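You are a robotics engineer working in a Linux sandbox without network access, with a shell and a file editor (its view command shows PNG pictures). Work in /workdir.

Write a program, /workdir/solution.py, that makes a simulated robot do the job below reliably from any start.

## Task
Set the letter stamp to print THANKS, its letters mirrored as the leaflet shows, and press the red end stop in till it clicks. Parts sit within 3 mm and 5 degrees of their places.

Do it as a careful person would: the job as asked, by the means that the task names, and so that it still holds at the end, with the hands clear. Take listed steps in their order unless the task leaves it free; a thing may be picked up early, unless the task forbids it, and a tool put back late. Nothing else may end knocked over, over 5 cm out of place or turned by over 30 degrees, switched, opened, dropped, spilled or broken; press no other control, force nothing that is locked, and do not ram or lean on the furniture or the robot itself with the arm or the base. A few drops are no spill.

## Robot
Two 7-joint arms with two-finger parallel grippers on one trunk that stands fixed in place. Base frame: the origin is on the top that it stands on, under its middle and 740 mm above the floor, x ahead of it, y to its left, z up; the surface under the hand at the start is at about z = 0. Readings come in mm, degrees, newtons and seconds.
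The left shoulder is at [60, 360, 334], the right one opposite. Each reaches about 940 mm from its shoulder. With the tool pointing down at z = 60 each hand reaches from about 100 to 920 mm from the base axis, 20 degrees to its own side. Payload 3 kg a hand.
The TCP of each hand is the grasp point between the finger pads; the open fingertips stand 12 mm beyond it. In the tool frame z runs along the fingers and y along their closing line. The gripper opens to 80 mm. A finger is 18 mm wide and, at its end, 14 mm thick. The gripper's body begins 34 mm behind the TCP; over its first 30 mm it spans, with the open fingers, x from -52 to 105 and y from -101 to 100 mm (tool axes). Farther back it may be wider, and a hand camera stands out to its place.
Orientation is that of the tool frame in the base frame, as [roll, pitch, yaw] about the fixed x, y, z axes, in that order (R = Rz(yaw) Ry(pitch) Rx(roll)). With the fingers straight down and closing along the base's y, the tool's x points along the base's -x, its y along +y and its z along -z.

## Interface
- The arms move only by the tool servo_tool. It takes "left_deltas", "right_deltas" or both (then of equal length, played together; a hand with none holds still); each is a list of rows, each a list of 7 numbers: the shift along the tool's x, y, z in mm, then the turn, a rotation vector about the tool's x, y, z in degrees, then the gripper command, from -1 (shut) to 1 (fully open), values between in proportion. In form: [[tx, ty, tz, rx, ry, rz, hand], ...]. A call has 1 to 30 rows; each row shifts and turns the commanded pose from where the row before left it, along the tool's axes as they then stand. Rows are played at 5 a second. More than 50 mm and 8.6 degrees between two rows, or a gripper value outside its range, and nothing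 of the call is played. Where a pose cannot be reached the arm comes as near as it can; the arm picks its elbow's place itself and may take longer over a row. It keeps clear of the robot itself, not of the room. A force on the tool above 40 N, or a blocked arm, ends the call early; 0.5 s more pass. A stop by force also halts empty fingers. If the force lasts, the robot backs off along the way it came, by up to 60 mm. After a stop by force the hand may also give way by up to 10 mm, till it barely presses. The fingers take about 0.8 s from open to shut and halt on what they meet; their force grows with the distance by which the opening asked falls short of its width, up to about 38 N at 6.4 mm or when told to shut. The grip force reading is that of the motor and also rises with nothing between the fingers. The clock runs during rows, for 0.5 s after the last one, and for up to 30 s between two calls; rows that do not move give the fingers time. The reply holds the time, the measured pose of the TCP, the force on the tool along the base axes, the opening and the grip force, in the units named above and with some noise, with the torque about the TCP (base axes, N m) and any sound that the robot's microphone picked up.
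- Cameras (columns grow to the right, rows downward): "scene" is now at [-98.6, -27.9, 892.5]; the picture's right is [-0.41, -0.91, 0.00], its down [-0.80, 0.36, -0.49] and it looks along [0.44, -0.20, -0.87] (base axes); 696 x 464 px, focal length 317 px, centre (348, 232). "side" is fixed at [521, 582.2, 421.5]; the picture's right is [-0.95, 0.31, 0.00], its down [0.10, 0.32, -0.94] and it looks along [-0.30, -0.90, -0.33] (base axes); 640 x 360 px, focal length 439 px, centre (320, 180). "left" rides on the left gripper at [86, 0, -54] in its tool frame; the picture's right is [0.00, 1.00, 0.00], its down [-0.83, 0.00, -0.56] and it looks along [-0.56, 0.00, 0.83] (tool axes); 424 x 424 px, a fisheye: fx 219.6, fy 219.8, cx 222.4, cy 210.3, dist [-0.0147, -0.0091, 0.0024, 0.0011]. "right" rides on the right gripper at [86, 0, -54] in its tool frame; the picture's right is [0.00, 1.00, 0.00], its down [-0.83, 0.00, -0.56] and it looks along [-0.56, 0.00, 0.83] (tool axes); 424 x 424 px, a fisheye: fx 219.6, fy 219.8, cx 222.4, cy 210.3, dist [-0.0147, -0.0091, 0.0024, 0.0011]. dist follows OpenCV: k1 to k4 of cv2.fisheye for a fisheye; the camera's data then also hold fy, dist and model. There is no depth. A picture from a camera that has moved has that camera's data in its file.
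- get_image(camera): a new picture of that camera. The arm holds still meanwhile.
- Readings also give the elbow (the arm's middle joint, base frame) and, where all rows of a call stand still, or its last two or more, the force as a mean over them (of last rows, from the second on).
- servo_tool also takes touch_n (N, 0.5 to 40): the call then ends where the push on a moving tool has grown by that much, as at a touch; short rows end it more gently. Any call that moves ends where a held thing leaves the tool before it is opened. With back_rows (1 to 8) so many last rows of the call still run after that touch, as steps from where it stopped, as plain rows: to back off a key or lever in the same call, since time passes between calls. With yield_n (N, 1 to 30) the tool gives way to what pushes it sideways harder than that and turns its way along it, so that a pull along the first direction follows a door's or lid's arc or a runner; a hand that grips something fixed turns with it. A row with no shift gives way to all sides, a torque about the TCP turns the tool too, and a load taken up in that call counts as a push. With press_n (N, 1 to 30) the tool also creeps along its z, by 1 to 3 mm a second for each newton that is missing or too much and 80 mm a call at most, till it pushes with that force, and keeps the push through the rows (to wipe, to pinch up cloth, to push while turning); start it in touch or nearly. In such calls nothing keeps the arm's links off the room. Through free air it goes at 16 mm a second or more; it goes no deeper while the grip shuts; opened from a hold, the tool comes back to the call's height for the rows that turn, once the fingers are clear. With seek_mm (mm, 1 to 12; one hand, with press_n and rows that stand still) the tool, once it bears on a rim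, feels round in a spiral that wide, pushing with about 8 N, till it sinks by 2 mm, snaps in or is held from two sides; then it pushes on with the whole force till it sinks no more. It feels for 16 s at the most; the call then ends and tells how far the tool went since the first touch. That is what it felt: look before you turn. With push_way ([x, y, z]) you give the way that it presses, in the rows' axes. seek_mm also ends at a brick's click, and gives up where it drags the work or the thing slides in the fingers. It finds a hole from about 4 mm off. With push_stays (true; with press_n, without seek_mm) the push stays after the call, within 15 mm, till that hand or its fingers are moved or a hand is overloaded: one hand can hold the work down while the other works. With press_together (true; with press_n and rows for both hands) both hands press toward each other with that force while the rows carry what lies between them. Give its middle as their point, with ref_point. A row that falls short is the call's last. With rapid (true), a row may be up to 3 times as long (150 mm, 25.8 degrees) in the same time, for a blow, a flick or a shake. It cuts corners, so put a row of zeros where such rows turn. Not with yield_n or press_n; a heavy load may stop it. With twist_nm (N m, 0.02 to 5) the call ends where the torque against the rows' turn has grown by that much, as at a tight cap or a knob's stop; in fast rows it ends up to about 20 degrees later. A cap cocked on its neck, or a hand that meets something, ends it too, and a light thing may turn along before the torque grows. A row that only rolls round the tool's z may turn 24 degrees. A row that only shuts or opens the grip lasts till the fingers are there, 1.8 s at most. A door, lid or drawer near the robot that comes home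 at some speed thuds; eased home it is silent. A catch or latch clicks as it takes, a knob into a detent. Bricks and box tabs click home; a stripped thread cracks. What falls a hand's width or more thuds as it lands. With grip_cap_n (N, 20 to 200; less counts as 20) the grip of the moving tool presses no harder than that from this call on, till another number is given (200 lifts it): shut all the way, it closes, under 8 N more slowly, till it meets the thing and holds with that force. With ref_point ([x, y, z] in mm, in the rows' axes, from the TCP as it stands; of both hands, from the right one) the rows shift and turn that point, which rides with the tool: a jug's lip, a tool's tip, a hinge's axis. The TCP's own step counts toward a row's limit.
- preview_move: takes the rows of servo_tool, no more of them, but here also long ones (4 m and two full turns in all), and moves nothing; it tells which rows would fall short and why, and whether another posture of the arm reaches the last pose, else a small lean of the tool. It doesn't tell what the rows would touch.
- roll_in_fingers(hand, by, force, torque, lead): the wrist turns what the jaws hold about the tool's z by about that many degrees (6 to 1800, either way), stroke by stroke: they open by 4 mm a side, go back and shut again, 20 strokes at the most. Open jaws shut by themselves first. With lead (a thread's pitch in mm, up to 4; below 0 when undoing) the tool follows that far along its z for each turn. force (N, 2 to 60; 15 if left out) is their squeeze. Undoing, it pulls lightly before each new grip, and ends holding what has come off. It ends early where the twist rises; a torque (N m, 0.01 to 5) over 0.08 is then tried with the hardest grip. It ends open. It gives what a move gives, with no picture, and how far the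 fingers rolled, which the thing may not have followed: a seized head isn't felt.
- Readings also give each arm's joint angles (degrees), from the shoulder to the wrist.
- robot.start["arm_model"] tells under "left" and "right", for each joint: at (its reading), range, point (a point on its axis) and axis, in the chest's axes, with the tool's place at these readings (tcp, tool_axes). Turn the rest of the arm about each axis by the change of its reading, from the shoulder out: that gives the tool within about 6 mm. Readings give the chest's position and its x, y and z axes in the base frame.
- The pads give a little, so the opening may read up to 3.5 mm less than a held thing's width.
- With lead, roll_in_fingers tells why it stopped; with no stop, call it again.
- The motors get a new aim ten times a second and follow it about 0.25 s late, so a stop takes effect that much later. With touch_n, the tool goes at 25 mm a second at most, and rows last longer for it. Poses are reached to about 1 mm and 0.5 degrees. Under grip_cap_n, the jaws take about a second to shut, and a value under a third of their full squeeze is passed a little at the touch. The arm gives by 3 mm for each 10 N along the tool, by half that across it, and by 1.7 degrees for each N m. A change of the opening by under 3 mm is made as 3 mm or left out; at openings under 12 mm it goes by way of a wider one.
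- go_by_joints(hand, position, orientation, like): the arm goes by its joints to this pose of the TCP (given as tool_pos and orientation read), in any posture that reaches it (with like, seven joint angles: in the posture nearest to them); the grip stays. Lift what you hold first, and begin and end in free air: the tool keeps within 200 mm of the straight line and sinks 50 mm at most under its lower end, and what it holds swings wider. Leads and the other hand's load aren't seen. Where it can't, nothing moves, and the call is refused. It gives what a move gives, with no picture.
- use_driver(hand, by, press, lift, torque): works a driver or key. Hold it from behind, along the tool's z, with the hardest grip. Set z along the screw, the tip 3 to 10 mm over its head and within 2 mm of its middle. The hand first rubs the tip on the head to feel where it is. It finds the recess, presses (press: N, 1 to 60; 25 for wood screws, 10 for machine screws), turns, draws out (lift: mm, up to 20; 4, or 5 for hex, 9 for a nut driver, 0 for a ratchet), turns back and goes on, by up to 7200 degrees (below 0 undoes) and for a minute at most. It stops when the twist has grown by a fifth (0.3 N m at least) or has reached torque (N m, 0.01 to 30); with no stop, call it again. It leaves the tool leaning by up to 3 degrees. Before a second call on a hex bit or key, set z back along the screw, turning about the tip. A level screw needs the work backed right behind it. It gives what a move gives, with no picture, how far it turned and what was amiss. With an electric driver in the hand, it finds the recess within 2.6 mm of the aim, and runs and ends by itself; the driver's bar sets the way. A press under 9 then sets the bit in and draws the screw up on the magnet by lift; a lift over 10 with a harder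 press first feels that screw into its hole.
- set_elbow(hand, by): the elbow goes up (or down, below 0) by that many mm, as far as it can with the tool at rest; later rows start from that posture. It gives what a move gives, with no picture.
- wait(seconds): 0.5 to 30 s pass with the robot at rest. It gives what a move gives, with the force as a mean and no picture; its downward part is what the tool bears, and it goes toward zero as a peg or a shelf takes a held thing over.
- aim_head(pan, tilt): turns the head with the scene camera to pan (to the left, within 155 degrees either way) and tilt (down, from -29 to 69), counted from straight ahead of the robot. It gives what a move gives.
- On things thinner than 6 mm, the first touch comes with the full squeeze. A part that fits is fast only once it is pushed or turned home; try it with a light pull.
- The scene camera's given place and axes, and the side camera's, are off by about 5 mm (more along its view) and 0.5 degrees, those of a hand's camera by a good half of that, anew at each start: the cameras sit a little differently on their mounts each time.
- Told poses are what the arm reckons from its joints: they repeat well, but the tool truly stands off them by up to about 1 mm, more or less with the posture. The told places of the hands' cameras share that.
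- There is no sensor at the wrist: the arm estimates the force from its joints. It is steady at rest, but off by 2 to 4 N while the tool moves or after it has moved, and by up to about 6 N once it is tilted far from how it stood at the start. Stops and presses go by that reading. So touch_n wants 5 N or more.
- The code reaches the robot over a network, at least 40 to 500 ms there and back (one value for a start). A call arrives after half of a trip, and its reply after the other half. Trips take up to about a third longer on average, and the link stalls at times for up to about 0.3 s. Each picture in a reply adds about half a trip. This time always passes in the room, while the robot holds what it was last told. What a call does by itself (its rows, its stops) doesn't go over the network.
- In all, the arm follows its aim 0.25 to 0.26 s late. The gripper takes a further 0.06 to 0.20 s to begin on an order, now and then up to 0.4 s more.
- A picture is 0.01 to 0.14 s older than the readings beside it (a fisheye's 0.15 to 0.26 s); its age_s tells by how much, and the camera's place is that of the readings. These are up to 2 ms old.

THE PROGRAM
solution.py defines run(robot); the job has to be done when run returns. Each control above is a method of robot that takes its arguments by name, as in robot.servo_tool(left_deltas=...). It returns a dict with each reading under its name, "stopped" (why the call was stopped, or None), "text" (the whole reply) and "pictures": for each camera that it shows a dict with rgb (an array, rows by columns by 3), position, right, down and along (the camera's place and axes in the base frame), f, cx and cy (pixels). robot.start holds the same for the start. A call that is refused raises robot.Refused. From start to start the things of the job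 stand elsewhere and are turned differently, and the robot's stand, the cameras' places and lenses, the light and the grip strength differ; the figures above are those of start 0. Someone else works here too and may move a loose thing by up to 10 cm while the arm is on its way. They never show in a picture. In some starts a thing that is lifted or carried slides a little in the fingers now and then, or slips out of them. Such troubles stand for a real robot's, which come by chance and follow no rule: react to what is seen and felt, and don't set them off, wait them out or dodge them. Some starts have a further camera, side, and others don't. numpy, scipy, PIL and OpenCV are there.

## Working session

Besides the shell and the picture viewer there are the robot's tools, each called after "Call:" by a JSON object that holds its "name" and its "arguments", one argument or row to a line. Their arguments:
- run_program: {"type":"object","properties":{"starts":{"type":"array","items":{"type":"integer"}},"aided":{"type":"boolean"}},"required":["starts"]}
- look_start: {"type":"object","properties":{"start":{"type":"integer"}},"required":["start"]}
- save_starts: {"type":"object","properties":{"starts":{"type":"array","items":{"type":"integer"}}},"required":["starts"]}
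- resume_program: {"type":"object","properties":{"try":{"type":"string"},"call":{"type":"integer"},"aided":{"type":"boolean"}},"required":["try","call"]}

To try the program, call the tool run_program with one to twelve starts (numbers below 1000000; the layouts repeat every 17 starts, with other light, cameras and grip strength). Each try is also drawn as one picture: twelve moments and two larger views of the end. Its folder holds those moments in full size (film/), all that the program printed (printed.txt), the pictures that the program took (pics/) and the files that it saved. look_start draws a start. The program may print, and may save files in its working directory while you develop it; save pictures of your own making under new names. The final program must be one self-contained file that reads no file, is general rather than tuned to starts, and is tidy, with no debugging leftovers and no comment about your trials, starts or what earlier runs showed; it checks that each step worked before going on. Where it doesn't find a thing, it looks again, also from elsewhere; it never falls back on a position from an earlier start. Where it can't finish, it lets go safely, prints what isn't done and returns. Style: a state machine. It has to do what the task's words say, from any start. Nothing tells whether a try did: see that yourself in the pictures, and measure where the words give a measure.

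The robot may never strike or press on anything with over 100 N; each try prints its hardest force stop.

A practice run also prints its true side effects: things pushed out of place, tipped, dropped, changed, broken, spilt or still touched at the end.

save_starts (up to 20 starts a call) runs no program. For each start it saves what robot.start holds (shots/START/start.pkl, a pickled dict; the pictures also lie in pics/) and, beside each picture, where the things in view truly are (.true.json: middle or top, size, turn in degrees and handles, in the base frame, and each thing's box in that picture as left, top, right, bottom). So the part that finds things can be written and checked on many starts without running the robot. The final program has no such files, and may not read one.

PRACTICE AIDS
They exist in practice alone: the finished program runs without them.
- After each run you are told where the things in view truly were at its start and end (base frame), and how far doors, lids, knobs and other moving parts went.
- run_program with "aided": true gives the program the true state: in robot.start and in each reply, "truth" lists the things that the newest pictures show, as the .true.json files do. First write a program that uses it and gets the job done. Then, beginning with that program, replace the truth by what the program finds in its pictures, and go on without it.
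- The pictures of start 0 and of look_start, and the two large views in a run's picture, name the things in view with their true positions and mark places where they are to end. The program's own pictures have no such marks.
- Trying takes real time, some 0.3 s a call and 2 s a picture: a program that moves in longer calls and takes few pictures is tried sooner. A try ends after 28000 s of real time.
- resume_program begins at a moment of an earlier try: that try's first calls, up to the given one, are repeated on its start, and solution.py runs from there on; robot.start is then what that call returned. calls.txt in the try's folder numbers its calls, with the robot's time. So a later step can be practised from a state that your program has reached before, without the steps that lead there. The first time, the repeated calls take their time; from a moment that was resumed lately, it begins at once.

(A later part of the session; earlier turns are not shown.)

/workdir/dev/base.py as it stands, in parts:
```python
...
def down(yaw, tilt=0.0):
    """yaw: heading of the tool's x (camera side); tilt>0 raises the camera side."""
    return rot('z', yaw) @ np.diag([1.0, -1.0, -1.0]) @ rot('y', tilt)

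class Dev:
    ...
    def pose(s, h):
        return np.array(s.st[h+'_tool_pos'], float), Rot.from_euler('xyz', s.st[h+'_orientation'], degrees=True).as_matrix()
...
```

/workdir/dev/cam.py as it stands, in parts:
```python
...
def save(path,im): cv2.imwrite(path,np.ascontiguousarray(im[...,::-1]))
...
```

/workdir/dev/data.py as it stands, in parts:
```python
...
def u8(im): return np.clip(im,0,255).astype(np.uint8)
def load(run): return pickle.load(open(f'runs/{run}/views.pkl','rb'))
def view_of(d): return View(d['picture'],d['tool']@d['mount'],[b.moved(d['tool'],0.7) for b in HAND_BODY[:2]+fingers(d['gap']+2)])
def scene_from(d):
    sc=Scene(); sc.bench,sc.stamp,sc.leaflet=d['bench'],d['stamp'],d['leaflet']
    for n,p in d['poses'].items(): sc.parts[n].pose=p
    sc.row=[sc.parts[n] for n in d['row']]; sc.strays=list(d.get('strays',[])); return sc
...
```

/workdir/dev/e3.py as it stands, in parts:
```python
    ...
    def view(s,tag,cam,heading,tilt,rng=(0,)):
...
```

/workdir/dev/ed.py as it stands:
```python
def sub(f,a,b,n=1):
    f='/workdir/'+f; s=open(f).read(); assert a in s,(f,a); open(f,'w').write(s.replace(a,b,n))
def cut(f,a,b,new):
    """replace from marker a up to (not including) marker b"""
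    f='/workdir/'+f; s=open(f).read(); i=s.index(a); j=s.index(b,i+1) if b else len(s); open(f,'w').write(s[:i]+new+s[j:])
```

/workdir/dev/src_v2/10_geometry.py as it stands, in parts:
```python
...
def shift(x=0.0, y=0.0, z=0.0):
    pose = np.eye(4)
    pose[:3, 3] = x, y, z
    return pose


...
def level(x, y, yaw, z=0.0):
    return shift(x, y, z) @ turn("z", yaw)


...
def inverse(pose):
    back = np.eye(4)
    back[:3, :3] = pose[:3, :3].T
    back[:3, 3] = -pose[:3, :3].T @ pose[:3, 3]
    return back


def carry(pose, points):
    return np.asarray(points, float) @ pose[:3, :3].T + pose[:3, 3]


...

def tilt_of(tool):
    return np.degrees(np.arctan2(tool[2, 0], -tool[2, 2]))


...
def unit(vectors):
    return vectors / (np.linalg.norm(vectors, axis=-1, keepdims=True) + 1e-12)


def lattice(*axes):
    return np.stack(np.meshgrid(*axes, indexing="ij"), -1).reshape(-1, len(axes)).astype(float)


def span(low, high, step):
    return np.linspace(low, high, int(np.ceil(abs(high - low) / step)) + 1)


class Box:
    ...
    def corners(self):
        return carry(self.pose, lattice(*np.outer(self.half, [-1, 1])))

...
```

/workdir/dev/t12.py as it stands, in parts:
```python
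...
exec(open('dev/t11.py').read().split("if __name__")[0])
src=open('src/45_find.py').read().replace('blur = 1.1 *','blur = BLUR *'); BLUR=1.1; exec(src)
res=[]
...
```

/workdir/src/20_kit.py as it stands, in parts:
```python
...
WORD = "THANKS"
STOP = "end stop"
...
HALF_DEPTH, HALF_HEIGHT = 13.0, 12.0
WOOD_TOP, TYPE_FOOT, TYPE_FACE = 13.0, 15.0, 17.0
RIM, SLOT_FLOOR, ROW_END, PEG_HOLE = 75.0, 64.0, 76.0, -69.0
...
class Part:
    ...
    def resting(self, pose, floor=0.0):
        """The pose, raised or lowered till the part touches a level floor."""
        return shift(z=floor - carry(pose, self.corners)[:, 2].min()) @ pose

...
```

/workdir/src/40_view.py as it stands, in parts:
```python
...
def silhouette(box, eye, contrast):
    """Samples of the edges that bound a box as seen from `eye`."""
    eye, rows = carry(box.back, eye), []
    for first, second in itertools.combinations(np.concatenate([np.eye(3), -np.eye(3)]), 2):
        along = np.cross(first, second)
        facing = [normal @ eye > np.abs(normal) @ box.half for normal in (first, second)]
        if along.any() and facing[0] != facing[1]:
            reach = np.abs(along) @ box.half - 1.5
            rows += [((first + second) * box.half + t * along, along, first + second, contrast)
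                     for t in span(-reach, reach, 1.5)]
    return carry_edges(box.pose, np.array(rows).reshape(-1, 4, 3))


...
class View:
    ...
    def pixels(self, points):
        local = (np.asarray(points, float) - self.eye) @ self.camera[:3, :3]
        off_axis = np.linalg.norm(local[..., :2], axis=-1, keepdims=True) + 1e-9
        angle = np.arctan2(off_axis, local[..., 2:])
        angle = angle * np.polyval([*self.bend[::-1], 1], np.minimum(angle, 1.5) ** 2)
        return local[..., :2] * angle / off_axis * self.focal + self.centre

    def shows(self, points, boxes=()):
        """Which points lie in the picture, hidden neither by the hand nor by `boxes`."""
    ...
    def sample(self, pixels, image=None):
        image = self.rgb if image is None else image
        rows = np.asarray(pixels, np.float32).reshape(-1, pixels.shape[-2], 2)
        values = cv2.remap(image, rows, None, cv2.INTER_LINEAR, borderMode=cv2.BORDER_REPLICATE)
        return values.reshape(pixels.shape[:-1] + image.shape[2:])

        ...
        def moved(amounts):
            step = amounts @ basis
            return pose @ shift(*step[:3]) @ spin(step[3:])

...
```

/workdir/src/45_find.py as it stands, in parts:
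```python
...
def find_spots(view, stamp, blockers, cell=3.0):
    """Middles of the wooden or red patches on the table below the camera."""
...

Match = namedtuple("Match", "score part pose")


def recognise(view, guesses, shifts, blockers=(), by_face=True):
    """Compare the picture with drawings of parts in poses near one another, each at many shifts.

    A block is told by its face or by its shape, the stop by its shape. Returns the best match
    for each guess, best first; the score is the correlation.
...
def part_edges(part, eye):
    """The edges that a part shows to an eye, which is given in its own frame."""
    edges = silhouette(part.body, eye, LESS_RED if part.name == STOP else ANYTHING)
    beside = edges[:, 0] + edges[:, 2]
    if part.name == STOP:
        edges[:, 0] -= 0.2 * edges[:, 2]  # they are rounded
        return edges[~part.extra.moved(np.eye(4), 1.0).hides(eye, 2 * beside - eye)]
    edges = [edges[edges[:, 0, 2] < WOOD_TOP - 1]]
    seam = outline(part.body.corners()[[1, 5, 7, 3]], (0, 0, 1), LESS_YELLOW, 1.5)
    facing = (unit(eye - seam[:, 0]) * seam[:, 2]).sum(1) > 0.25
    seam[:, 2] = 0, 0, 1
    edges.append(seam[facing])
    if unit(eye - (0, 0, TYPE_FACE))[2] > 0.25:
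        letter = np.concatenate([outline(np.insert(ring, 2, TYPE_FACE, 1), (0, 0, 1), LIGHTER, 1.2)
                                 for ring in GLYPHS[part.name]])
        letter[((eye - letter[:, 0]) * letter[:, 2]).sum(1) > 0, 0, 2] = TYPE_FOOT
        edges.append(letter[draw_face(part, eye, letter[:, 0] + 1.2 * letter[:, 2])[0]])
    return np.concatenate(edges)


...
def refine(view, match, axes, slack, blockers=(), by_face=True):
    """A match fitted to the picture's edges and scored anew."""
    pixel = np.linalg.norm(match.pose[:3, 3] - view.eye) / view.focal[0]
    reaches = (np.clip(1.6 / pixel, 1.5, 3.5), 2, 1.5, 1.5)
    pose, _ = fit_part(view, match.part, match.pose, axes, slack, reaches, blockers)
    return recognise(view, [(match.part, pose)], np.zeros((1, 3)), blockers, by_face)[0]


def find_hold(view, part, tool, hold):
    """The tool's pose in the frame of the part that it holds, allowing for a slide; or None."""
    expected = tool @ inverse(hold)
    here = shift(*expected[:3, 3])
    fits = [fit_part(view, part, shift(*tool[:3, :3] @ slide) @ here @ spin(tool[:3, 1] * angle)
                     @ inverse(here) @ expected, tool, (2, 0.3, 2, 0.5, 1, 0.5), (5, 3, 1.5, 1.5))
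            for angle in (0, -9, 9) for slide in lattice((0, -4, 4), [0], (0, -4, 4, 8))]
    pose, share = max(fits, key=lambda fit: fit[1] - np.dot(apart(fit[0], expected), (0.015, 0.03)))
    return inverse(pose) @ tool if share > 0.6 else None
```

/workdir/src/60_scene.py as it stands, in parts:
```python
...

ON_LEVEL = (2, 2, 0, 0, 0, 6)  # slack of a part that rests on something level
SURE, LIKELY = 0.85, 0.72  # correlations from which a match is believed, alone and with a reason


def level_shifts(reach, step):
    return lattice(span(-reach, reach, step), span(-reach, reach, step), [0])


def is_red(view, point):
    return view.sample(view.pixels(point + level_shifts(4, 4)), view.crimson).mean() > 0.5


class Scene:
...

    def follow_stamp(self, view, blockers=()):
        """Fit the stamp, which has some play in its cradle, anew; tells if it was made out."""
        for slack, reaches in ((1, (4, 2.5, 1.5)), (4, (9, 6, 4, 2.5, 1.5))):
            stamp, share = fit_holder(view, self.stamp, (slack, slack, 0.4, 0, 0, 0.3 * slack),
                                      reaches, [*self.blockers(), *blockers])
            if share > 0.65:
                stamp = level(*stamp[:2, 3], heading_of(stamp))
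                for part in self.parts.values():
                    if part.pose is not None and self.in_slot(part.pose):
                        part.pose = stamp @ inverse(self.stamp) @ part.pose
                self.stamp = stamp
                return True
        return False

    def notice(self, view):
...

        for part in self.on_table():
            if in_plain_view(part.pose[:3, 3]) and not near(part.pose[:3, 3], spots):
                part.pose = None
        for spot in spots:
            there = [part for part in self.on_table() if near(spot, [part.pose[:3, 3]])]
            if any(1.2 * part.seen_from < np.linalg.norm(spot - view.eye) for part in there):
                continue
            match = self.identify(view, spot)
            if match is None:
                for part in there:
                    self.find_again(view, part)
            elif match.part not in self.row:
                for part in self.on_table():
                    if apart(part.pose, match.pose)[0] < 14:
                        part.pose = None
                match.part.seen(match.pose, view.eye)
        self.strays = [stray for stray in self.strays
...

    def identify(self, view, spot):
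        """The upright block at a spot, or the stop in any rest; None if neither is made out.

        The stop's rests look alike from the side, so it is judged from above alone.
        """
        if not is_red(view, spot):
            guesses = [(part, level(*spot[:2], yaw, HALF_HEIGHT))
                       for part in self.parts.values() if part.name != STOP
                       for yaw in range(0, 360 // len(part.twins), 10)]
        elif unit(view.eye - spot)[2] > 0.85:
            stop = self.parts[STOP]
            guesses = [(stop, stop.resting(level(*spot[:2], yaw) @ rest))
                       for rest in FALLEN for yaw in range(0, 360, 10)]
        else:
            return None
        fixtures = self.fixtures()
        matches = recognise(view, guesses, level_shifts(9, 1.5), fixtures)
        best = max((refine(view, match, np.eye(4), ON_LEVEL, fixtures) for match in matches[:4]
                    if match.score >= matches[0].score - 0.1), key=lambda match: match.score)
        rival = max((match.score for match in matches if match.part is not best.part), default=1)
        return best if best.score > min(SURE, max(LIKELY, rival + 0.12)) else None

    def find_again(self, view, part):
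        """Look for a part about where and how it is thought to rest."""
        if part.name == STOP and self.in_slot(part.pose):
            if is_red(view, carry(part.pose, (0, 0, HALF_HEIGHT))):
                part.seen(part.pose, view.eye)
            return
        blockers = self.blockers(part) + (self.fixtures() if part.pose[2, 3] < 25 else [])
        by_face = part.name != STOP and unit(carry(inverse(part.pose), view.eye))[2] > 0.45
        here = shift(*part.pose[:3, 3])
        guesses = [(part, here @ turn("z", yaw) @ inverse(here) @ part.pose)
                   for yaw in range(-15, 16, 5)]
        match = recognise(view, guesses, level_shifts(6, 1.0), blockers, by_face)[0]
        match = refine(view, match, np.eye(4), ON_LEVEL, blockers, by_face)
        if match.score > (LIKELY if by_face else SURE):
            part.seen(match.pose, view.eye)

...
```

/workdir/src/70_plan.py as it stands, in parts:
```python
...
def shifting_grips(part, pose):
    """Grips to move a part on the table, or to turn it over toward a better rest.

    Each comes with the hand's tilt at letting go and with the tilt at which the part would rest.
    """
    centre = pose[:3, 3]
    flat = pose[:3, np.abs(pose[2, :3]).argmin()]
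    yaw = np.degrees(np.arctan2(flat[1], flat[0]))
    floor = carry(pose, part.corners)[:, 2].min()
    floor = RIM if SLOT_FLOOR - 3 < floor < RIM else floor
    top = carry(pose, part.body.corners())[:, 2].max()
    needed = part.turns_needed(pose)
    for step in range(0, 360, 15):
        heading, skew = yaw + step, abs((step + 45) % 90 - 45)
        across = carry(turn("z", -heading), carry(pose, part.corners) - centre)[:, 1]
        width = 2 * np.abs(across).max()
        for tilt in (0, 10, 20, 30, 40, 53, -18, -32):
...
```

```bash
cd /workdir && rm -rf dev/src_v3 && cp -r src dev/src_v3 && cat dev/ed.py && python3 - <<'E'
exec(open('/workdir/dev/ed.py').read())
f='45_find.py'
sub(f,'''def find_hold(view, part, tool, hold):''','''def rubber_shown(view, match):
    """How much rosier than the table the picture is where a fallen block's rubber would show."""
    up = match.pose[2, :3]
    if up[2] < -0.7:
        return 0.035  # upside down it shows none: what a block on its side has to exceed
    edge = up * match.part.body.half + np.outer(span(-7, 7, 1), np.cross(up, (0, 0, 1)))
    lines = edge + lattice([0], [0], (12, 13, 14, 15, 16, 21))[:, None]
    hues = view.sample(view.pixels(carry(match.pose, lines)), view.hue).mean(1)
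    return hues[:-1].max() - max(hues[-1], 0)


def find_fallen(view, part, spot, blockers):
    """The best match for a part that lies on a side or upside down at a spot."""
    guesses = [(part, part.resting(level(*spot[:2], yaw) @ rest))
               for rest in FALLEN for yaw in range(0, 360, 10)]
    matches = recognise(view, guesses, level_shifts(9, 1.5), blockers, by_face=False)
    matches = [match for match in matches if match.score >= matches[0].score - 0.07]
    if part.name != STOP:
        rosy = [rubber_shown(view, match) for match in matches]
        matches = [match for match, hue in zip(matches, rosy) if hue > max(rosy) - 0.02]
    return max((refine(view, match, np.eye(4), ON_LEVEL, blockers, by_face=False)
                for match in matches[:4]), key=lambda match: match.score)


def find_on_holder(view, stamp, blockers):
    """The middle of something light on the dark holder, in the stamp's frame; or None."""
    xs, ys = span(-82, 82, 2), span(-18, 18, 2)
    points = carry(stamp, lattice(xs, ys, [RIM])).reshape(len(xs), len(ys), 3)
    light, seen = view.sample(view.pixels(points), view.light), view.shows(points, blockers)
    rim = np.median(light[:, np.abs(ys) > 15], axis=1)
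    rim = np.array([np.median(rim[np.abs(xs - x) < 45]) for x in xs])
    patch = np.float32(seen & (light > 1.45 * rim[:, None] + 6))
    patch = cv2.GaussianBlur(cv2.morphologyEx(patch, cv2.MORPH_CLOSE, np.ones((5, 5))), (0, 0), 4)
    if patch.max() < 0.4:
        return None
    point = points[patch > 0.8 * patch.max()].mean(0)
    point += (view.eye - point) * TYPE_FOOT / (view.eye[2] - RIM)
    return carry(inverse(stamp), point)


def find_hold(view, part, tool, hold):''')
sub(f,'''Match = namedtuple("Match", "score part pose")
''','''Match = namedtuple("Match", "score part pose")
ON_LEVEL = (2, 2, 0, 0, 0, 6)  # slack of a part that rests on something level


def level_shifts(reach, step):
    return lattice(span(-reach, reach, step), span(-reach, reach, step), [0])
''')
f='60_scene.py'
sub(f,'''ON_LEVEL = (2, 2, 0, 0, 0, 6)  # slack of a part that rests on something level
''','')
sub(f,'''def level_shifts(reach, step):
    return lattice(span(-reach, reach, step), span(-reach, reach, step), [0])


''','')
sub(f,"match = self.identify(view, spot)\n","match = self.identify(view, spot, there)\n")
cut(f,'    def identify(self, view, spot):','    def find_again(','''    def identify(self, view, spot, there):
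        """The part at a spot, where the parts `there` are thought to be; None if not made out.

        The rests of a fallen part look alike from the side, so it is judged from above alone.
        A fallen block is taken for the one that was there, or else for the first that is missing.
        """
        fixtures, above = self.fixtures(), unit(view.eye - spot)[2] > 0.85
        if is_red(view, spot):
            fallen = [self.parts[STOP]]
        else:
            guesses = [(part, level(*spot[:2], yaw, HALF_HEIGHT))
                       for part in self.parts.values() if part.name != STOP
                       for yaw in range(0, 360 // len(part.twins), 10)]
            matches = recognise(view, guesses, level_shifts(9, 1.5), fixtures)
            best = max((refine(view, match, np.eye(4), ON_LEVEL, fixtures) for match in matches[:4]
                        if match.score >= matches[0].score - 0.1), key=lambda match: match.score)
            rival = max(match.score for match in matches if match.part is not best.part)
            if best.score > min(SURE, max(LIKELY, rival + 0.12)):
                return best
            fallen = [part for part in there + self.missing() if part.name != STOP]
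            above &= np.linalg.norm(view.eye - spot) < 265
        best = find_fallen(view, fallen[0], spot, fixtures) if above and fallen else None
        return best if best and best.score > SURE else None

''')
sub(f,'''    def follow_stamp(self''','''    def missing(self):
        return [self.parts[name] for name in (*WORD, STOP) if self.parts[name].pose is None]

    def follow_stamp(self''')
E
cat > dev/t26.py <<'E'
exec(open('dev/data.py').read())
# fallen recognition on true fallen blocks, and false alarms on upright ones
for run,name,P,idx in (('010_start200','H',(396,-301,12),(10,14,22)),('010_start210','A',(308,-432,12),(13,14,16,30,32))):
    V=load(run)
    for i in idx:
        d=V[i]; v=view_of(d); sc=scene_from(d); fx=sc.fixtures()
        spots=find_spots(v,sc.bench,fx); spot=min(spots,key=lambda s:np.linalg.norm(s-P))
        m=find_fallen(v,sc.parts[name],spot,fx)
        print(run[-3:],i,m.pose[:3,3],m.pose[2,:3].round(),f'{np.degrees(np.arctan2(m.pose[1,2],m.pose[0,2])):.0f} {m.score:.2f} rub {rubber_shown(v,m):.3f}')
fa=[];st=[]
for k in range(201,210):
    V=load(f'010_start{k}')
    for i,d in enumerate(V):
        if d['state'] not in ('approach','search'): continue
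        v=view_of(d); sc=scene_from(d); fx=sc.fixtures()
        for spot in find_spots(v,sc.bench,fx):
            if unit(v.eye-spot)[2]>0.85 and np.linalg.norm(v.eye-spot)<265:
                if is_red(v,spot): st.append(round(find_fallen(v,sc.parts[STOP],spot,fx).score,2))
                else: fa.append((round(find_fallen(v,sc.parts['H'],spot,fx).score,2),k,i))
print(len(fa),sorted(fa)[::-1][:10]); print(sorted(st))
E
python3 dev/t26.py
```

```text
def sub(f,a,b,n=1):
    f='/workdir/'+f; s=open(f).read(); assert a in s,(f,a); open(f,'w').write(s.replace(a,b,n))
def cut(f,a,b,new):
    """replace from marker a up to (not including) marker b"""
    f='/workdir/'+f; s=open(f).read(); i=s.index(a); j=s.index(b,i+1) if b else len(s); open(f,'w').write(s[:i]+new+s[j:])Traceback (most recent call last):
  File "<stdin>", line 3, in <module>
  File "<string>", line 2, in sub
FileNotFoundError: [Errno 2] No such file or directory: '/workdir/45_find.py'
Traceback (most recent call last):
  File "/workdir/dev/t26.py", line 8, in <module>
    m=find_fallen(v,sc.parts[name],spot,fx)
      ^^^^^^^^^^^
NameError: name 'find_fallen' is not defined. Did you mean: 'find_pattern'?
```

```bash
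cd /workdir && cat > dev/ed.py <<'E'
def _p(f): return '/workdir/'+(f if '/' in f else 'src/'+f)
def sub(f,a,b,n=1):
    f=_p(f); s=open(f).read(); assert a in s,(f,a); open(f,'w').write(s.replace(a,b,n))
def cut(f,a,b,new):
    """replace from marker a up to (not including) marker b"""
    f=_p(f); s=open(f).read(); i=s.index(a); j=s.index(b,i+1) if b else len(s); open(f,'w').write(s[:i]+new+s[j:])
E
python3 - <<'E'
exec(open('/workdir/dev/ed.py').read())
f='45_find.py'
sub(f,'''def find_hold(view, part, tool, hold):''','''def rubber_shown(view, match):
    """How much rosier than the table the picture is where a fallen block's rubber would show."""
    up = match.pose[2, :3]
    if up[2] < -0.7:
        return 0.035  # upside down it shows none: what a block on its side has to exceed
    edge = up * match.part.body.half + np.outer(span(-7, 7, 1), np.cross(up, (0, 0, 1)))
    lines = edge + lattice([0], [0], (12, 13, 14, 15, 16, 21))[:, None]
    hues = view.sample(view.pixels(carry(match.pose, lines)), view.hue).mean(1)
    return hues[:-1].max() - max(hues[-1], 0)


def find_fallen(view, part, spot, blockers):
    """The best match for a part that lies on a side or upside down at a spot."""
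    guesses = [(part, part.resting(level(*spot[:2], yaw) @ rest))
               for rest in FALLEN for yaw in range(0, 360, 10)]
    matches = recognise(view, guesses, level_shifts(9, 1.5), blockers, by_face=False)
    matches = [match for match in matches if match.score >= matches[0].score - 0.07]
    if part.name != STOP:
        rosy = [rubber_shown(view, match) for match in matches]
        matches = [match for match, hue in zip(matches, rosy) if hue > max(rosy) - 0.02]
    return max((refine(view, match, np.eye(4), ON_LEVEL, blockers, by_face=False)
                for match in matches[:4]), key=lambda match: match.score)


def find_on_holder(view, stamp, blockers):
    """The middle of something light on the dark holder, in the stamp's frame; or None."""
    xs, ys = span(-82, 82, 2), span(-18, 18, 2)
    points = carry(stamp, lattice(xs, ys, [RIM])).reshape(len(xs), len(ys), 3)
    light, seen = view.sample(view.pixels(points), view.light), view.shows(points, blockers)
    rim = np.median(light[:, np.abs(ys) > 15], axis=1)
    rim = np.array([np.median(rim[np.abs(xs - x) < 45]) for x in xs])
    patch = np.float32(seen & (light > 1.45 * rim[:, None] + 6))
    patch = cv2.GaussianBlur(cv2.morphologyEx(patch, cv2.MORPH_CLOSE, np.ones((5, 5))), (0, 0), 4)
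    if patch.max() < 0.4:
        return None
    point = points[patch > 0.8 * patch.max()].mean(0)
    point += (view.eye - point) * TYPE_FOOT / (view.eye[2] - RIM)
    return carry(inverse(stamp), point)


def find_hold(view, part, tool, hold):''')
sub(f,'''Match = namedtuple("Match", "score part pose")
''','''Match = namedtuple("Match", "score part pose")
ON_LEVEL = (2, 2, 0, 0, 0, 6)  # slack of a part that rests on something level


def level_shifts(reach, step):
    return lattice(span(-reach, reach, step), span(-reach, reach, step), [0])
''')
f='60_scene.py'
sub(f,'''ON_LEVEL = (2, 2, 0, 0, 0, 6)  # slack of a part that rests on something level
''','')
sub(f,'''def level_shifts(reach, step):
    return lattice(span(-reach, reach, step), span(-reach, reach, step), [0])


''','')
sub(f,"match = self.identify(view, spot)\n","match = self.identify(view, spot, there)\n")
cut(f,'    def identify(self, view, spot):','    def find_again(','''    def identify(self, view, spot, there):
        """The part at a spot, where the parts `there` are thought to be; None if not made out.

        The rests of a fallen part look alike from the side, so it is judged from above alone.
        A fallen block is taken for the one that was there, or else for the first that is missing.
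        """
        fixtures, above = self.fixtures(), unit(view.eye - spot)[2] > 0.85
        if is_red(view, spot):
            fallen = [self.parts[STOP]]
        else:
            guesses = [(part, level(*spot[:2], yaw, HALF_HEIGHT))
                       for part in self.parts.values() if part.name != STOP
                       for yaw in range(0, 360 // len(part.twins), 10)]
            matches = recognise(view, guesses, level_shifts(9, 1.5), fixtures)
            best = max((refine(view, match, np.eye(4), ON_LEVEL, fixtures) for match in matches[:4]
                        if match.score >= matches[0].score - 0.1), key=lambda match: match.score)
            rival = max(match.score for match in matches if match.part is not best.part)
            if best.score > min(SURE, max(LIKELY, rival + 0.12)):
                return best
            fallen = [part for part in there + self.missing() if part.name != STOP]
            above &= np.linalg.norm(view.eye - spot) < 265
        best = find_fallen(view, fallen[0], spot, fixtures) if above and fallen else None
        return best if best and best.score > SURE else None

''')
sub(f,'''    def follow_stamp(self''','''    def missing(self):
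        return [self.parts[name] for name in (*WORD, STOP) if self.parts[name].pose is None]

    def follow_stamp(self''')
E
python3 dev/t26.py
```

```text
200 10 [ 394.44 -301.73   13.  ] [0. 1. 0.] 43 0.94 rub 0.066
200 14 [ 393.8  -302.26   12.  ] [-1.  0.  0.] 48 0.95 rub 0.064
200 22 [ 394.06 -302.27   12.  ] [-1.  0.  0.] 48 0.94 rub 0.069
210 13 [ 305.96 -430.58   13.  ] [-1.  0.  0.] -43 0.90 rub 0.089
210 14 [ 306.37 -431.07   17.  ] [ 0.  0. -1.] 45 0.93 rub 0.035
210 16 [ 306.04 -431.31   13.  ] [-1.  0.  0.] -41 0.95 rub 0.078
210 30 [ 305.42 -430.75   13.  ] [-1.  0.  0.] -41 0.90 rub 0.117
210 32 [ 306.2  -430.96   17.  ] [ 0.  0. -1.] -45 0.93 rub 0.035
122 [(0.54, 205, 25), (0.48, 203, 9), (0.46, 208, 11), (0.45, 201, 8), (0.43, 208, 11), (0.41, 205, 27), (0.39, 207, 13), (0.39, 205, 9), (0.38, 207, 41), (0.38, 207, 35)]
[0.43, 0.95, 0.96, 0.97, 0.98, 0.98, 0.98, 0.98, 0.98, 0.98, 0.98, 0.98, 0.99, 0.99, 0.99, 0.99]
```

```bash
cd /workdir && python3 - <<'E'
exec(open('/workdir/dev/ed.py').read())
f='45_find.py'
cut(f,'def rubber_shown(','def find_on_holder(','''def facing(view, match):
    """Where a fallen block's letter faces: to the side that has a rosy strip, or else down."""
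    top = carry(match.pose, match.part.body.corners())[:, 2].max()
    sides = [level(*match.pose[:2, 3], level_axis(match.pose) + yaw, top)
             for yaw in range(0, 360, 90)]
    lines = lattice(span(9, 17, 1), span(-7, 7, 1), [0]).reshape(9, -1, 3)
    hues = [view.sample(view.pixels(carry(side, lines)), view.hue).mean(1).max() for side in sides]
    return sides[np.argmax(hues)][:3, 0] if max(hues) > sorted(hues)[-2] + 0.022 else (0, 0, -1)


def find_fallen(view, part, spot, blockers):
    """The best match for a part that lies on a side or upside down at a spot."""
    guesses = [(part, part.resting(level(*spot[:2], yaw) @ rest))
               for rest in FALLEN for yaw in range(0, 360, 10)]
    matches = recognise(view, guesses, level_shifts(9, 1.5), blockers, by_face=False)
    if part.name != STOP:
        way = facing(view, matches[0])
        matches = [match for match in matches if match.pose[:3, 2] @ way > 0.95]
    return max((refine(view, match, np.eye(4), ON_LEVEL, blockers, by_face=False)
                for match in matches[:4]), key=lambda match: match.score)


''')
sub('10_geometry.py','''def tilt_of(''','''def level_axis(pose):
    """The heading of that axis of a pose which lies most nearly level."""
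    x, y = pose[:2, np.abs(pose[2, :3]).argmin()]
    return np.degrees(np.arctan2(y, x))


def tilt_of(''')
sub('70_plan.py','''    centre = pose[:3, 3]
    flat = pose[:3, np.abs(pose[2, :3]).argmin()]
    yaw = np.degrees(np.arctan2(flat[1], flat[0]))
''','''    centre, yaw = pose[:3, 3], level_axis(pose)
''')
sub('40_view.py','''        facing = [normal @ eye > np.abs(normal) @ box.half for normal in (first, second)]
        if along.any() and facing[0] != facing[1]:''','''        shown = [normal @ eye > np.abs(normal) @ box.half for normal in (first, second)]
        if along.any() and shown[0] != shown[1]:''')
sub('45_find.py','''    facing = (unit(eye - seam[:, 0]) * seam[:, 2]).sum(1) > 0.25
    seam[:, 2] = 0, 0, 1
    edges.append(seam[facing])''','''    shown = (unit(eye - seam[:, 0]) * seam[:, 2]).sum(1) > 0.25
    seam[:, 2] = 0, 0, 1
    edges.append(seam[shown])''')
sub('60_scene.py',"return best if best and best.score > SURE else None","return best if best and best.score > (SURE if best.part.name == STOP else LIKELY) else None")
sub('dev/t26.py'," rub {rubber_shown(v,m):.3f}","")
E
python3 dev/t26.py
cat > dev/t27.py <<'E'
exec(open('dev/data.py').read())
from PIL import Image
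ims=[]
for run in sorted(glob.glob('runs/010_*')):
    run=run[5:]; V=load(run)
    for i,d in enumerate(V):
        v=view_of(d)
        if d['stamp'] is None or d['hold'] is not None: continue
        e=carry(inverse(d['stamp']),v.eye)
        if abs(e[0])>50 or abs(e[1])>40 or not 200<e[2]<300: continue
        sc=scene_from(d); sc.follow_stamp(v); out=[]
        for n in {len(sc.row),max(0,len(sc.row)-1),max(0,len(sc.row)-2),max(0,len(sc.row)-4)}:
            bl=[p.bounds.moved(p.pose,2.0) for p in sc.row[:n]]
            p=find_on_holder(v,sc.stamp,bl); out.append((len(sc.row)-n,None if p is None else p.round().tolist()))
        print(run[-3:],i,d['state'],e.round(),sorted(out))
E
python3 dev/t27.py | cut -c1-220
```

```text
200 10 [ 394.44 -301.73   13.  ] [0. 1. 0.] 43 0.94
200 14 [ 393.8  -302.26   12.  ] [-1.  0.  0.] 48 0.95
200 22 [ 394.06 -302.27   12.  ] [-1.  0.  0.] 48 0.94
210 13 [ 305.96 -430.58   13.  ] [-1.  0.  0.] -43 0.90
210 14 [ 306.28 -432.43   13.  ] [-1.  0.  0.] -50 0.93
210 16 [ 306.04 -431.31   13.  ] [-1.  0.  0.] -41 0.95
210 30 [ 305.44 -430.74   13.  ] [-1.  0.  0.] -42 0.90
210 32 [ 305.74 -433.31   13.  ] [0. 1. 0.] -42 0.91
122 [(0.54, 205, 25), (0.46, 201, 8), (0.43, 207, 41), (0.42, 208, 11), (0.42, 205, 9), (0.42, 205, 5), (0.41, 207, 35), (0.41, 205, 27), (0.41, 201, 21), (0.39, 207, 7)]
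[0.43, 0.95, 0.96, 0.97, 0.98, 0.98, 0.98, 0.98, 0.98, 0.98, 0.98, 0.98, 0.99, 0.99, 0.99, 0.99]
200 3 survey [ -3. -29. 290.] [(0, None)]
200 17 search [ -0. -28. 258.] [(0, None), (1, None)]
200 30 search [ -1. -27. 258.] [(0, None), (1, None)]
200 45 search [  0. -28. 258.] [(0, None), (1, None)]
200 60 search [ -1. -28. 258.] [(0, None), (1, None)]
200 74 search [ -0. -28. 259.] [(0, None), (1, None)]
200 89 search [ -0. -28. 259.] [(0, None), (1, None)]
200 104 search [ -0. -28. 259.] [(0, None), (1, None)]
200 118 search [ -1. -27. 259.] [(0, None), (1, None)]
200 132 search [ -1. -28. 258.] [(0, None), (1, None)]
200 147 search [ -1. -28. 258.] [(0, None), (1, None)]
200 161 search [ -1. -28. 258.] [(0, None), (1, None)]
200 174 search [ -0. -28. 258.] [(0, None), (1, None)]
200 188 search [ -1. -28. 258.] [(0, None), (1, None)]
200 202 search [ -0. -28. 258.] [(0, None), (1, None)]
200 216 search [ -1. -28. 258.] [(0, None), (1, None)]
200 229 search [ -1. -28. 258.] [(0, None), (1, None)]
201 3 survey [ -2. -32. 291.] [(0, None)]
201 20 check_row [ 44.  -2. 208.] [(0, [-34.0, 11.0, 90.0]), (1, [-24.0, 13.0, 90.0]), (2, [9.0, 5.0, 90.0]), (4, [37.0, 2.0, 90.0])]
201 31 inspect [ -2.  -2. 241.] [(0, None), (1, [-73.0, -0.0, 90.0]), (2, [-63.0, -0.0, 90.0]), (4, [-56.0, -0.0, 90.0])]
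202 3 survey [ -2. -28. 286.] [(0, None)]
202 34 inspect [ -1.   2. 236.] [(0, None), (1, None), (2, None), (4, None)]
203 3 survey [ -5. -30. 290.] [(0, None)]
203 7 check_row [ 25.   5. 231.] [(0, [70.0, -6.0, 90.0])]
203 12 check_row [-31.   5. 207.] [(0, [37.0, -5.0, 90.0]), (1, [53.0, -1.0, 90.0])]
203 19 check_row [ 26.  -3. 229.] [(0, [-7.0, -10.0, 90.0]), (1, [10.0, -2.0, 90.0]), (2, [26.0, -1.0, 90.0]), (3, [44.0, -1.0, 90.0])]
203 30 inspect [ -3.   5. 238.] [(0, None), (1, None), (2, None), (4, None)]
204 3 survey [ -4. -31. 289.] [(0, None)]
204 30 inspect [ -4.   1. 239.] [(0, None), (1, None), (2, None), (4, None)]
205 3 survey [  0. -28. 292.] [(0, None)]
205 19 check_row [ 43.   0. 227.] [(0, None), (1, [16.0, -1.0, 90.0]), (2, [24.0, -2.0, 90.0]), (3, [39.0, -4.0, 90.0])]
205 24 check_row [ 22.  -1. 224.] [(0, [-32.0, -0.0, 90.0]), (1, [-20.0, -1.0, 90.0]), (2, [-6.0, -1.0, 90.0]), (4, [20.0, -2.0, 90.0])]
205 38 inspect [  0.   2. 242.] [(0, None), (1, [-71.0, -6.0, 90.0]), (2, [-63.0, -6.0, 90.0]), (4, [-41.0, -5.0, 90.0])]
206 3 survey [ -2. -28. 290.] [(0, None)]
206 7 check_row [-14.   2. 203.] [(0, [64.0, -11.0, 90.0])]
206 13 check_row [-40.   2. 223.] [(0, [12.0, -1.0, 90.0]), (1, [28.0, 8.0, 90.0]), (2, [58.0, -3.0, 90.0])]
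206 23 approach [ -8. -32. 211.] [(0, None), (1, [-32.0, 3.0, 90.0]), (2, [-24.0, 5.0, 90.0]), (4, [-24.0, 5.0, 90.0])]
206 25 check_row [ -1.  -3. 220.] [(0, None), (1, [-34.0, -6.0, 90.0]), (2, [-30.0, -7.0, 90.0]), (4, [16.0, -6.0, 90.0])]
206 33 inspect [ -3.   1. 240.] [(0, None), (1, None), (2, None), (4, None)]
207 3 survey [  0. -30. 290.] [(0, None)]
208 3 survey [ -1. -31. 290.] [(0, None)]
208 33 inspect [ -1.  -2. 240.] [(0, None), (1, [-72.0, -2.0, 90.0]), (2, [-62.0, -4.0, 90.0]), (4, [-45.0, -5.0, 90.0])]
209 3 survey [  0. -29. 287.] [(0, None)]
209 34 inspect [  1.   1. 237.] [(0, None), (1, None), (2, None), (4, None)]
210 3 survey [ -1. -30. 294.] [(0, None)]
210 15 search [ -0. -32. 263.] [(0, None), (1, None), (2, None)]
210 33 search [ -0. -32. 263.] [(0, None), (1, None), (2, None)]
210 49 search [ -1. -32. 263.] [(0, None), (1, None), (2, [71.0, -5.0, 90.0])]
210 67 search [ -0. -32. 263.] [(0, None), (1, None), (2, None)]
210 84 search [ -0. -32. 264.] [(0, None), (1, None), (2, [71.0, -5.0, 90.0])]
210 101 search [ -0. -32. 263.] [(0, None), (1, None), (2, None)]
210 118 search [ -0. -32. 263.] [(0, None), (1, None), (2, [71.0, -4.0, 90.0])]
210 135 search [ -1. -33. 263.] [(0, None), (1, None), (2, [71.0, -4.0, 90.0])]
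210 153 search [ -0. -32. 263.] [(0, None), (1, None), (2, [71.0, -4.0, 90.0])]
210 170 search [ -0. -32. 263.] [(0, None), (1, None), (2, [71.0, -4.0, 90.0])]
210 186 search [ -0. -32. 264.] [(0, None), (1, None), (2, [72.0, -3.0, 90.0])]
210 203 search [ -0. -33. 263.] [(0, None), (1, None), (2, [71.0, -4.0, 90.0])]
210 219 search [ -0. -32. 263.] [(0, None), (1, None), (2, [71.0, -4.0, 90.0])]
210 236 search [ -0. -32. 263.] [(0, None), (1, None), (2, [71.0, -4.0, 90.0])]
210 254 search [ -1. -32. 263.] [(0, None), (1, None), (2, [72.0, -3.0, 90.0])]
210 271 search [ -0. -32. 263.] [(0, None), (1, None), (2, [71.0, -4.0, 90.0])]
211 3 survey [ -3. -31. 287.] [(0, None)]
211 25 check_row [  1.  -2. 219.] [(0, [-51.0, -0.0, 90.0]), (1, [-41.0, 2.0, 90.0]), (2, [-29.0, 0.0, 90.0]), (4, [-5.0, 1.0, 90.0])]
211 31 inspect [ -3.  -1. 238.] [(0, None), (1, None), (2, None), (4, None)]
```

```bash
cd /workdir && cat > dev/t28.py <<'E'
exec(open('dev/data.py').read())
from PIL import Image
rows=[]
for k,i in ((200,17),(201,31),(202,34),(203,30),(205,38),(206,23),(208,33),(210,15),(211,31),(204,3)):
    d=load(f'010_start{k}')[i]; v=view_of(d); sc=scene_from(d); sc.follow_stamp(v)
    F=sc.stamp@shift(z=RIM); u,w=np.meshgrid(np.arange(-100,100,.4),np.arange(-30,30,.4)); px=v.pixels(carry(F,np.stack([u,-w,0*u],-1)))
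    g=lambda im:np.repeat(u8(im)[...,None],3,2)
    lg=np.log(v.rgb+10)
    rows.append(np.hstack([u8(v.sample(px)),g(v.sample(px,v.hue)*600+128),g(v.sample(px,(lg[...,0]-lg[...,2]).copy())*250)]))
Image.fromarray(np.vstack(rows)).save('v/a.png')
E
python3 dev/t28.py
```

```text
(no output)
```

View /workdir/v/a.png

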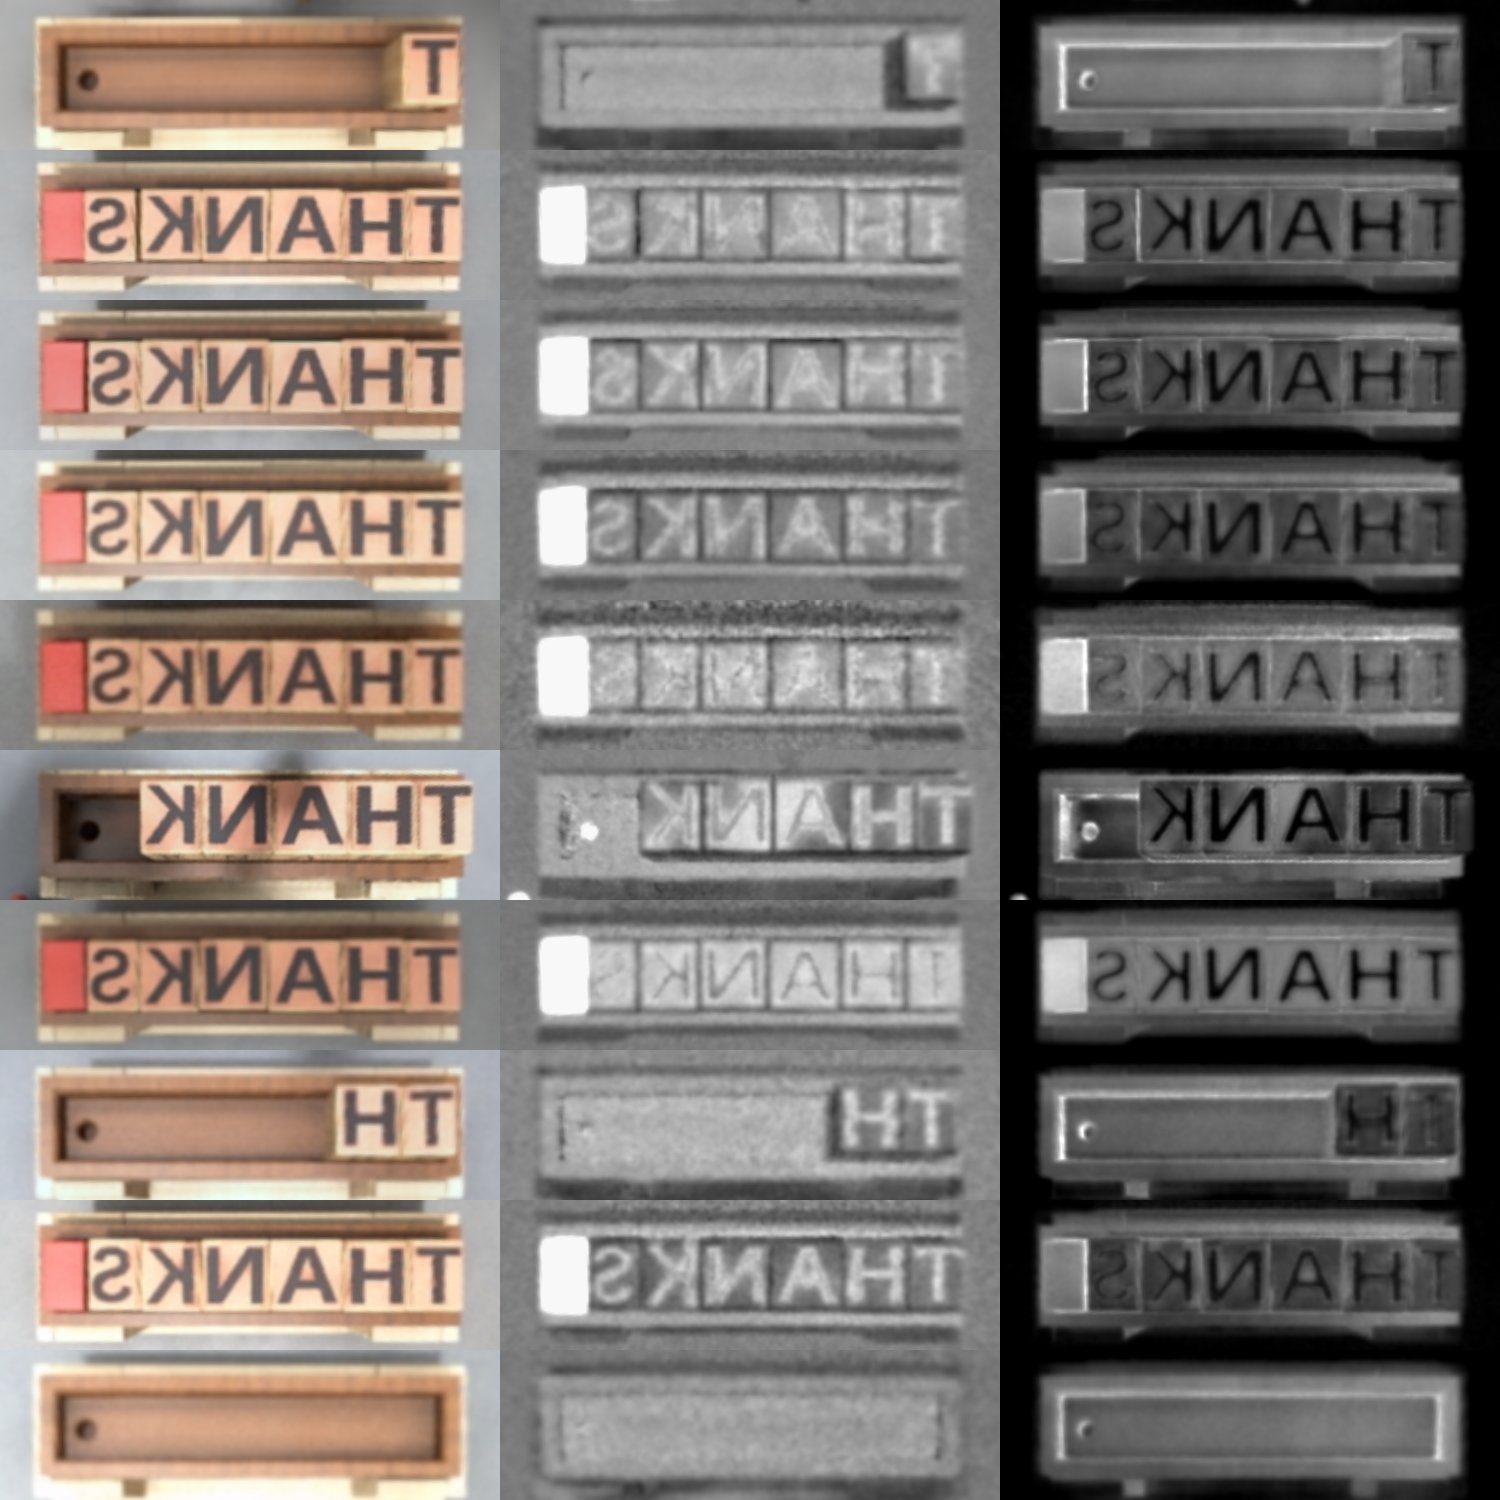

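```bash
cd /workdir && python3 - <<'E'
exec(open('/workdir/dev/ed.py').read())
f='45_find.py'
cut(f,'def find_on_holder(','def find_hold(','''def find_on_holder(view, stamp, blockers):
    """The middle of a patch on the holder that is not of its brown, in the stamp's frame."""
    xs, ys = span(-82, 82, 2), span(-18, 18, 2)
    points = carry(stamp, lattice(xs, ys, [RIM])).reshape(len(xs), len(ys), 3)
    pixels = view.pixels(points)
    red, green, _ = np.log(view.sample(pixels) + 10).transpose(2, 0, 1)
    brown = np.median((red - green)[:, np.abs(ys) > 15])
    odd = (red - green < 0.72 * brown) | (view.sample(pixels, view.crimson) > 0.8)
    patch = cv2.morphologyEx(np.float32(odd & view.shows(points, blockers)), cv2.MORPH_CLOSE,
                             np.ones((5, 5)))
    patch = cv2.GaussianBlur(patch, (0, 0), 4, borderType=cv2.BORDER_CONSTANT)
    if patch.max() < 0.3:
        return None
    point = points[patch > 0.8 * patch.max()].mean(0)
    return carry(inverse(stamp), point + (view.eye - point) * TYPE_FOOT / (view.eye[2] - RIM))


''')
sub('dev/t27.py',"if abs(e[0])>50","if i>36 or d['state']=='check_row' or abs(e[0])>50")
E
python3 dev/t27.py | cut -c1-220
```

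```text
200 3 survey [ -3. -29. 290.] [(0, None)]
200 17 search [ -0. -28. 258.] [(0, None), (1, [66.0, -8.0, 90.0])]
200 30 search [ -1. -27. 258.] [(0, None), (1, [66.0, -3.0, 90.0])]
201 3 survey [ -2. -32. 291.] [(0, None)]
201 31 inspect [ -2.  -2. 241.] [(0, None), (1, [-70.0, -0.0, 90.0]), (2, [-61.0, -3.0, 90.0]), (4, [-36.0, -4.0, 90.0])]
202 3 survey [ -2. -28. 286.] [(0, None)]
202 34 inspect [ -1.   2. 236.] [(0, None), (1, [-70.0, 0.0, 90.0]), (2, [-60.0, -1.0, 90.0]), (4, [-38.0, -2.0, 90.0])]
203 3 survey [ -5. -30. 290.] [(0, None)]
203 30 inspect [ -3.   5. 238.] [(0, None), (1, [-69.0, -2.0, 90.0]), (2, [-60.0, -0.0, 90.0]), (4, [-38.0, -1.0, 90.0])]
204 3 survey [ -4. -31. 289.] [(0, None)]
204 30 inspect [ -4.   1. 239.] [(0, None), (1, [-69.0, 2.0, 90.0]), (2, [-60.0, 1.0, 90.0]), (4, [-36.0, -0.0, 90.0])]
205 3 survey [  0. -28. 292.] [(0, None)]
206 3 survey [ -2. -28. 290.] [(0, None)]
206 23 approach [ -8. -32. 211.] [(0, [-54.0, -10.0, 90.0]), (1, [-33.0, -2.0, 90.0]), (2, [-20.0, -1.0, 90.0]), (4, [5.0, -1.0, 90.0])]
206 33 inspect [ -3.   1. 240.] [(0, None), (1, [-70.0, 2.0, 90.0]), (2, [-60.0, 0.0, 90.0]), (4, [-35.0, -0.0, 90.0])]
207 3 survey [  0. -30. 290.] [(0, None)]
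208 3 survey [ -1. -31. 290.] [(0, None)]
208 33 inspect [ -1.  -2. 240.] [(0, None), (1, [-69.0, -0.0, 90.0]), (2, [-65.0, 0.0, 90.0]), (4, [-62.0, -0.0, 90.0])]
209 3 survey [  0. -29. 287.] [(0, None)]
209 34 inspect [  1.   1. 237.] [(0, None), (1, [-70.0, 1.0, 90.0]), (2, [-58.0, -1.0, 90.0]), (4, [-35.0, -2.0, 90.0])]
210 3 survey [ -1. -30. 294.] [(0, None)]
210 15 search [ -0. -32. 263.] [(0, None), (1, [40.0, 0.0, 90.0]), (2, [53.0, -1.0, 90.0])]
210 33 search [ -0. -32. 263.] [(0, None), (1, [40.0, 0.0, 90.0]), (2, [52.0, -1.0, 90.0])]
211 3 survey [ -3. -31. 287.] [(0, None)]
211 31 inspect [ -3.  -1. 238.] [(0, None), (1, [-69.0, -0.0, 90.0]), (2, [-59.0, -0.0, 90.0]), (4, [-35.0, -0.0, 90.0])]
```

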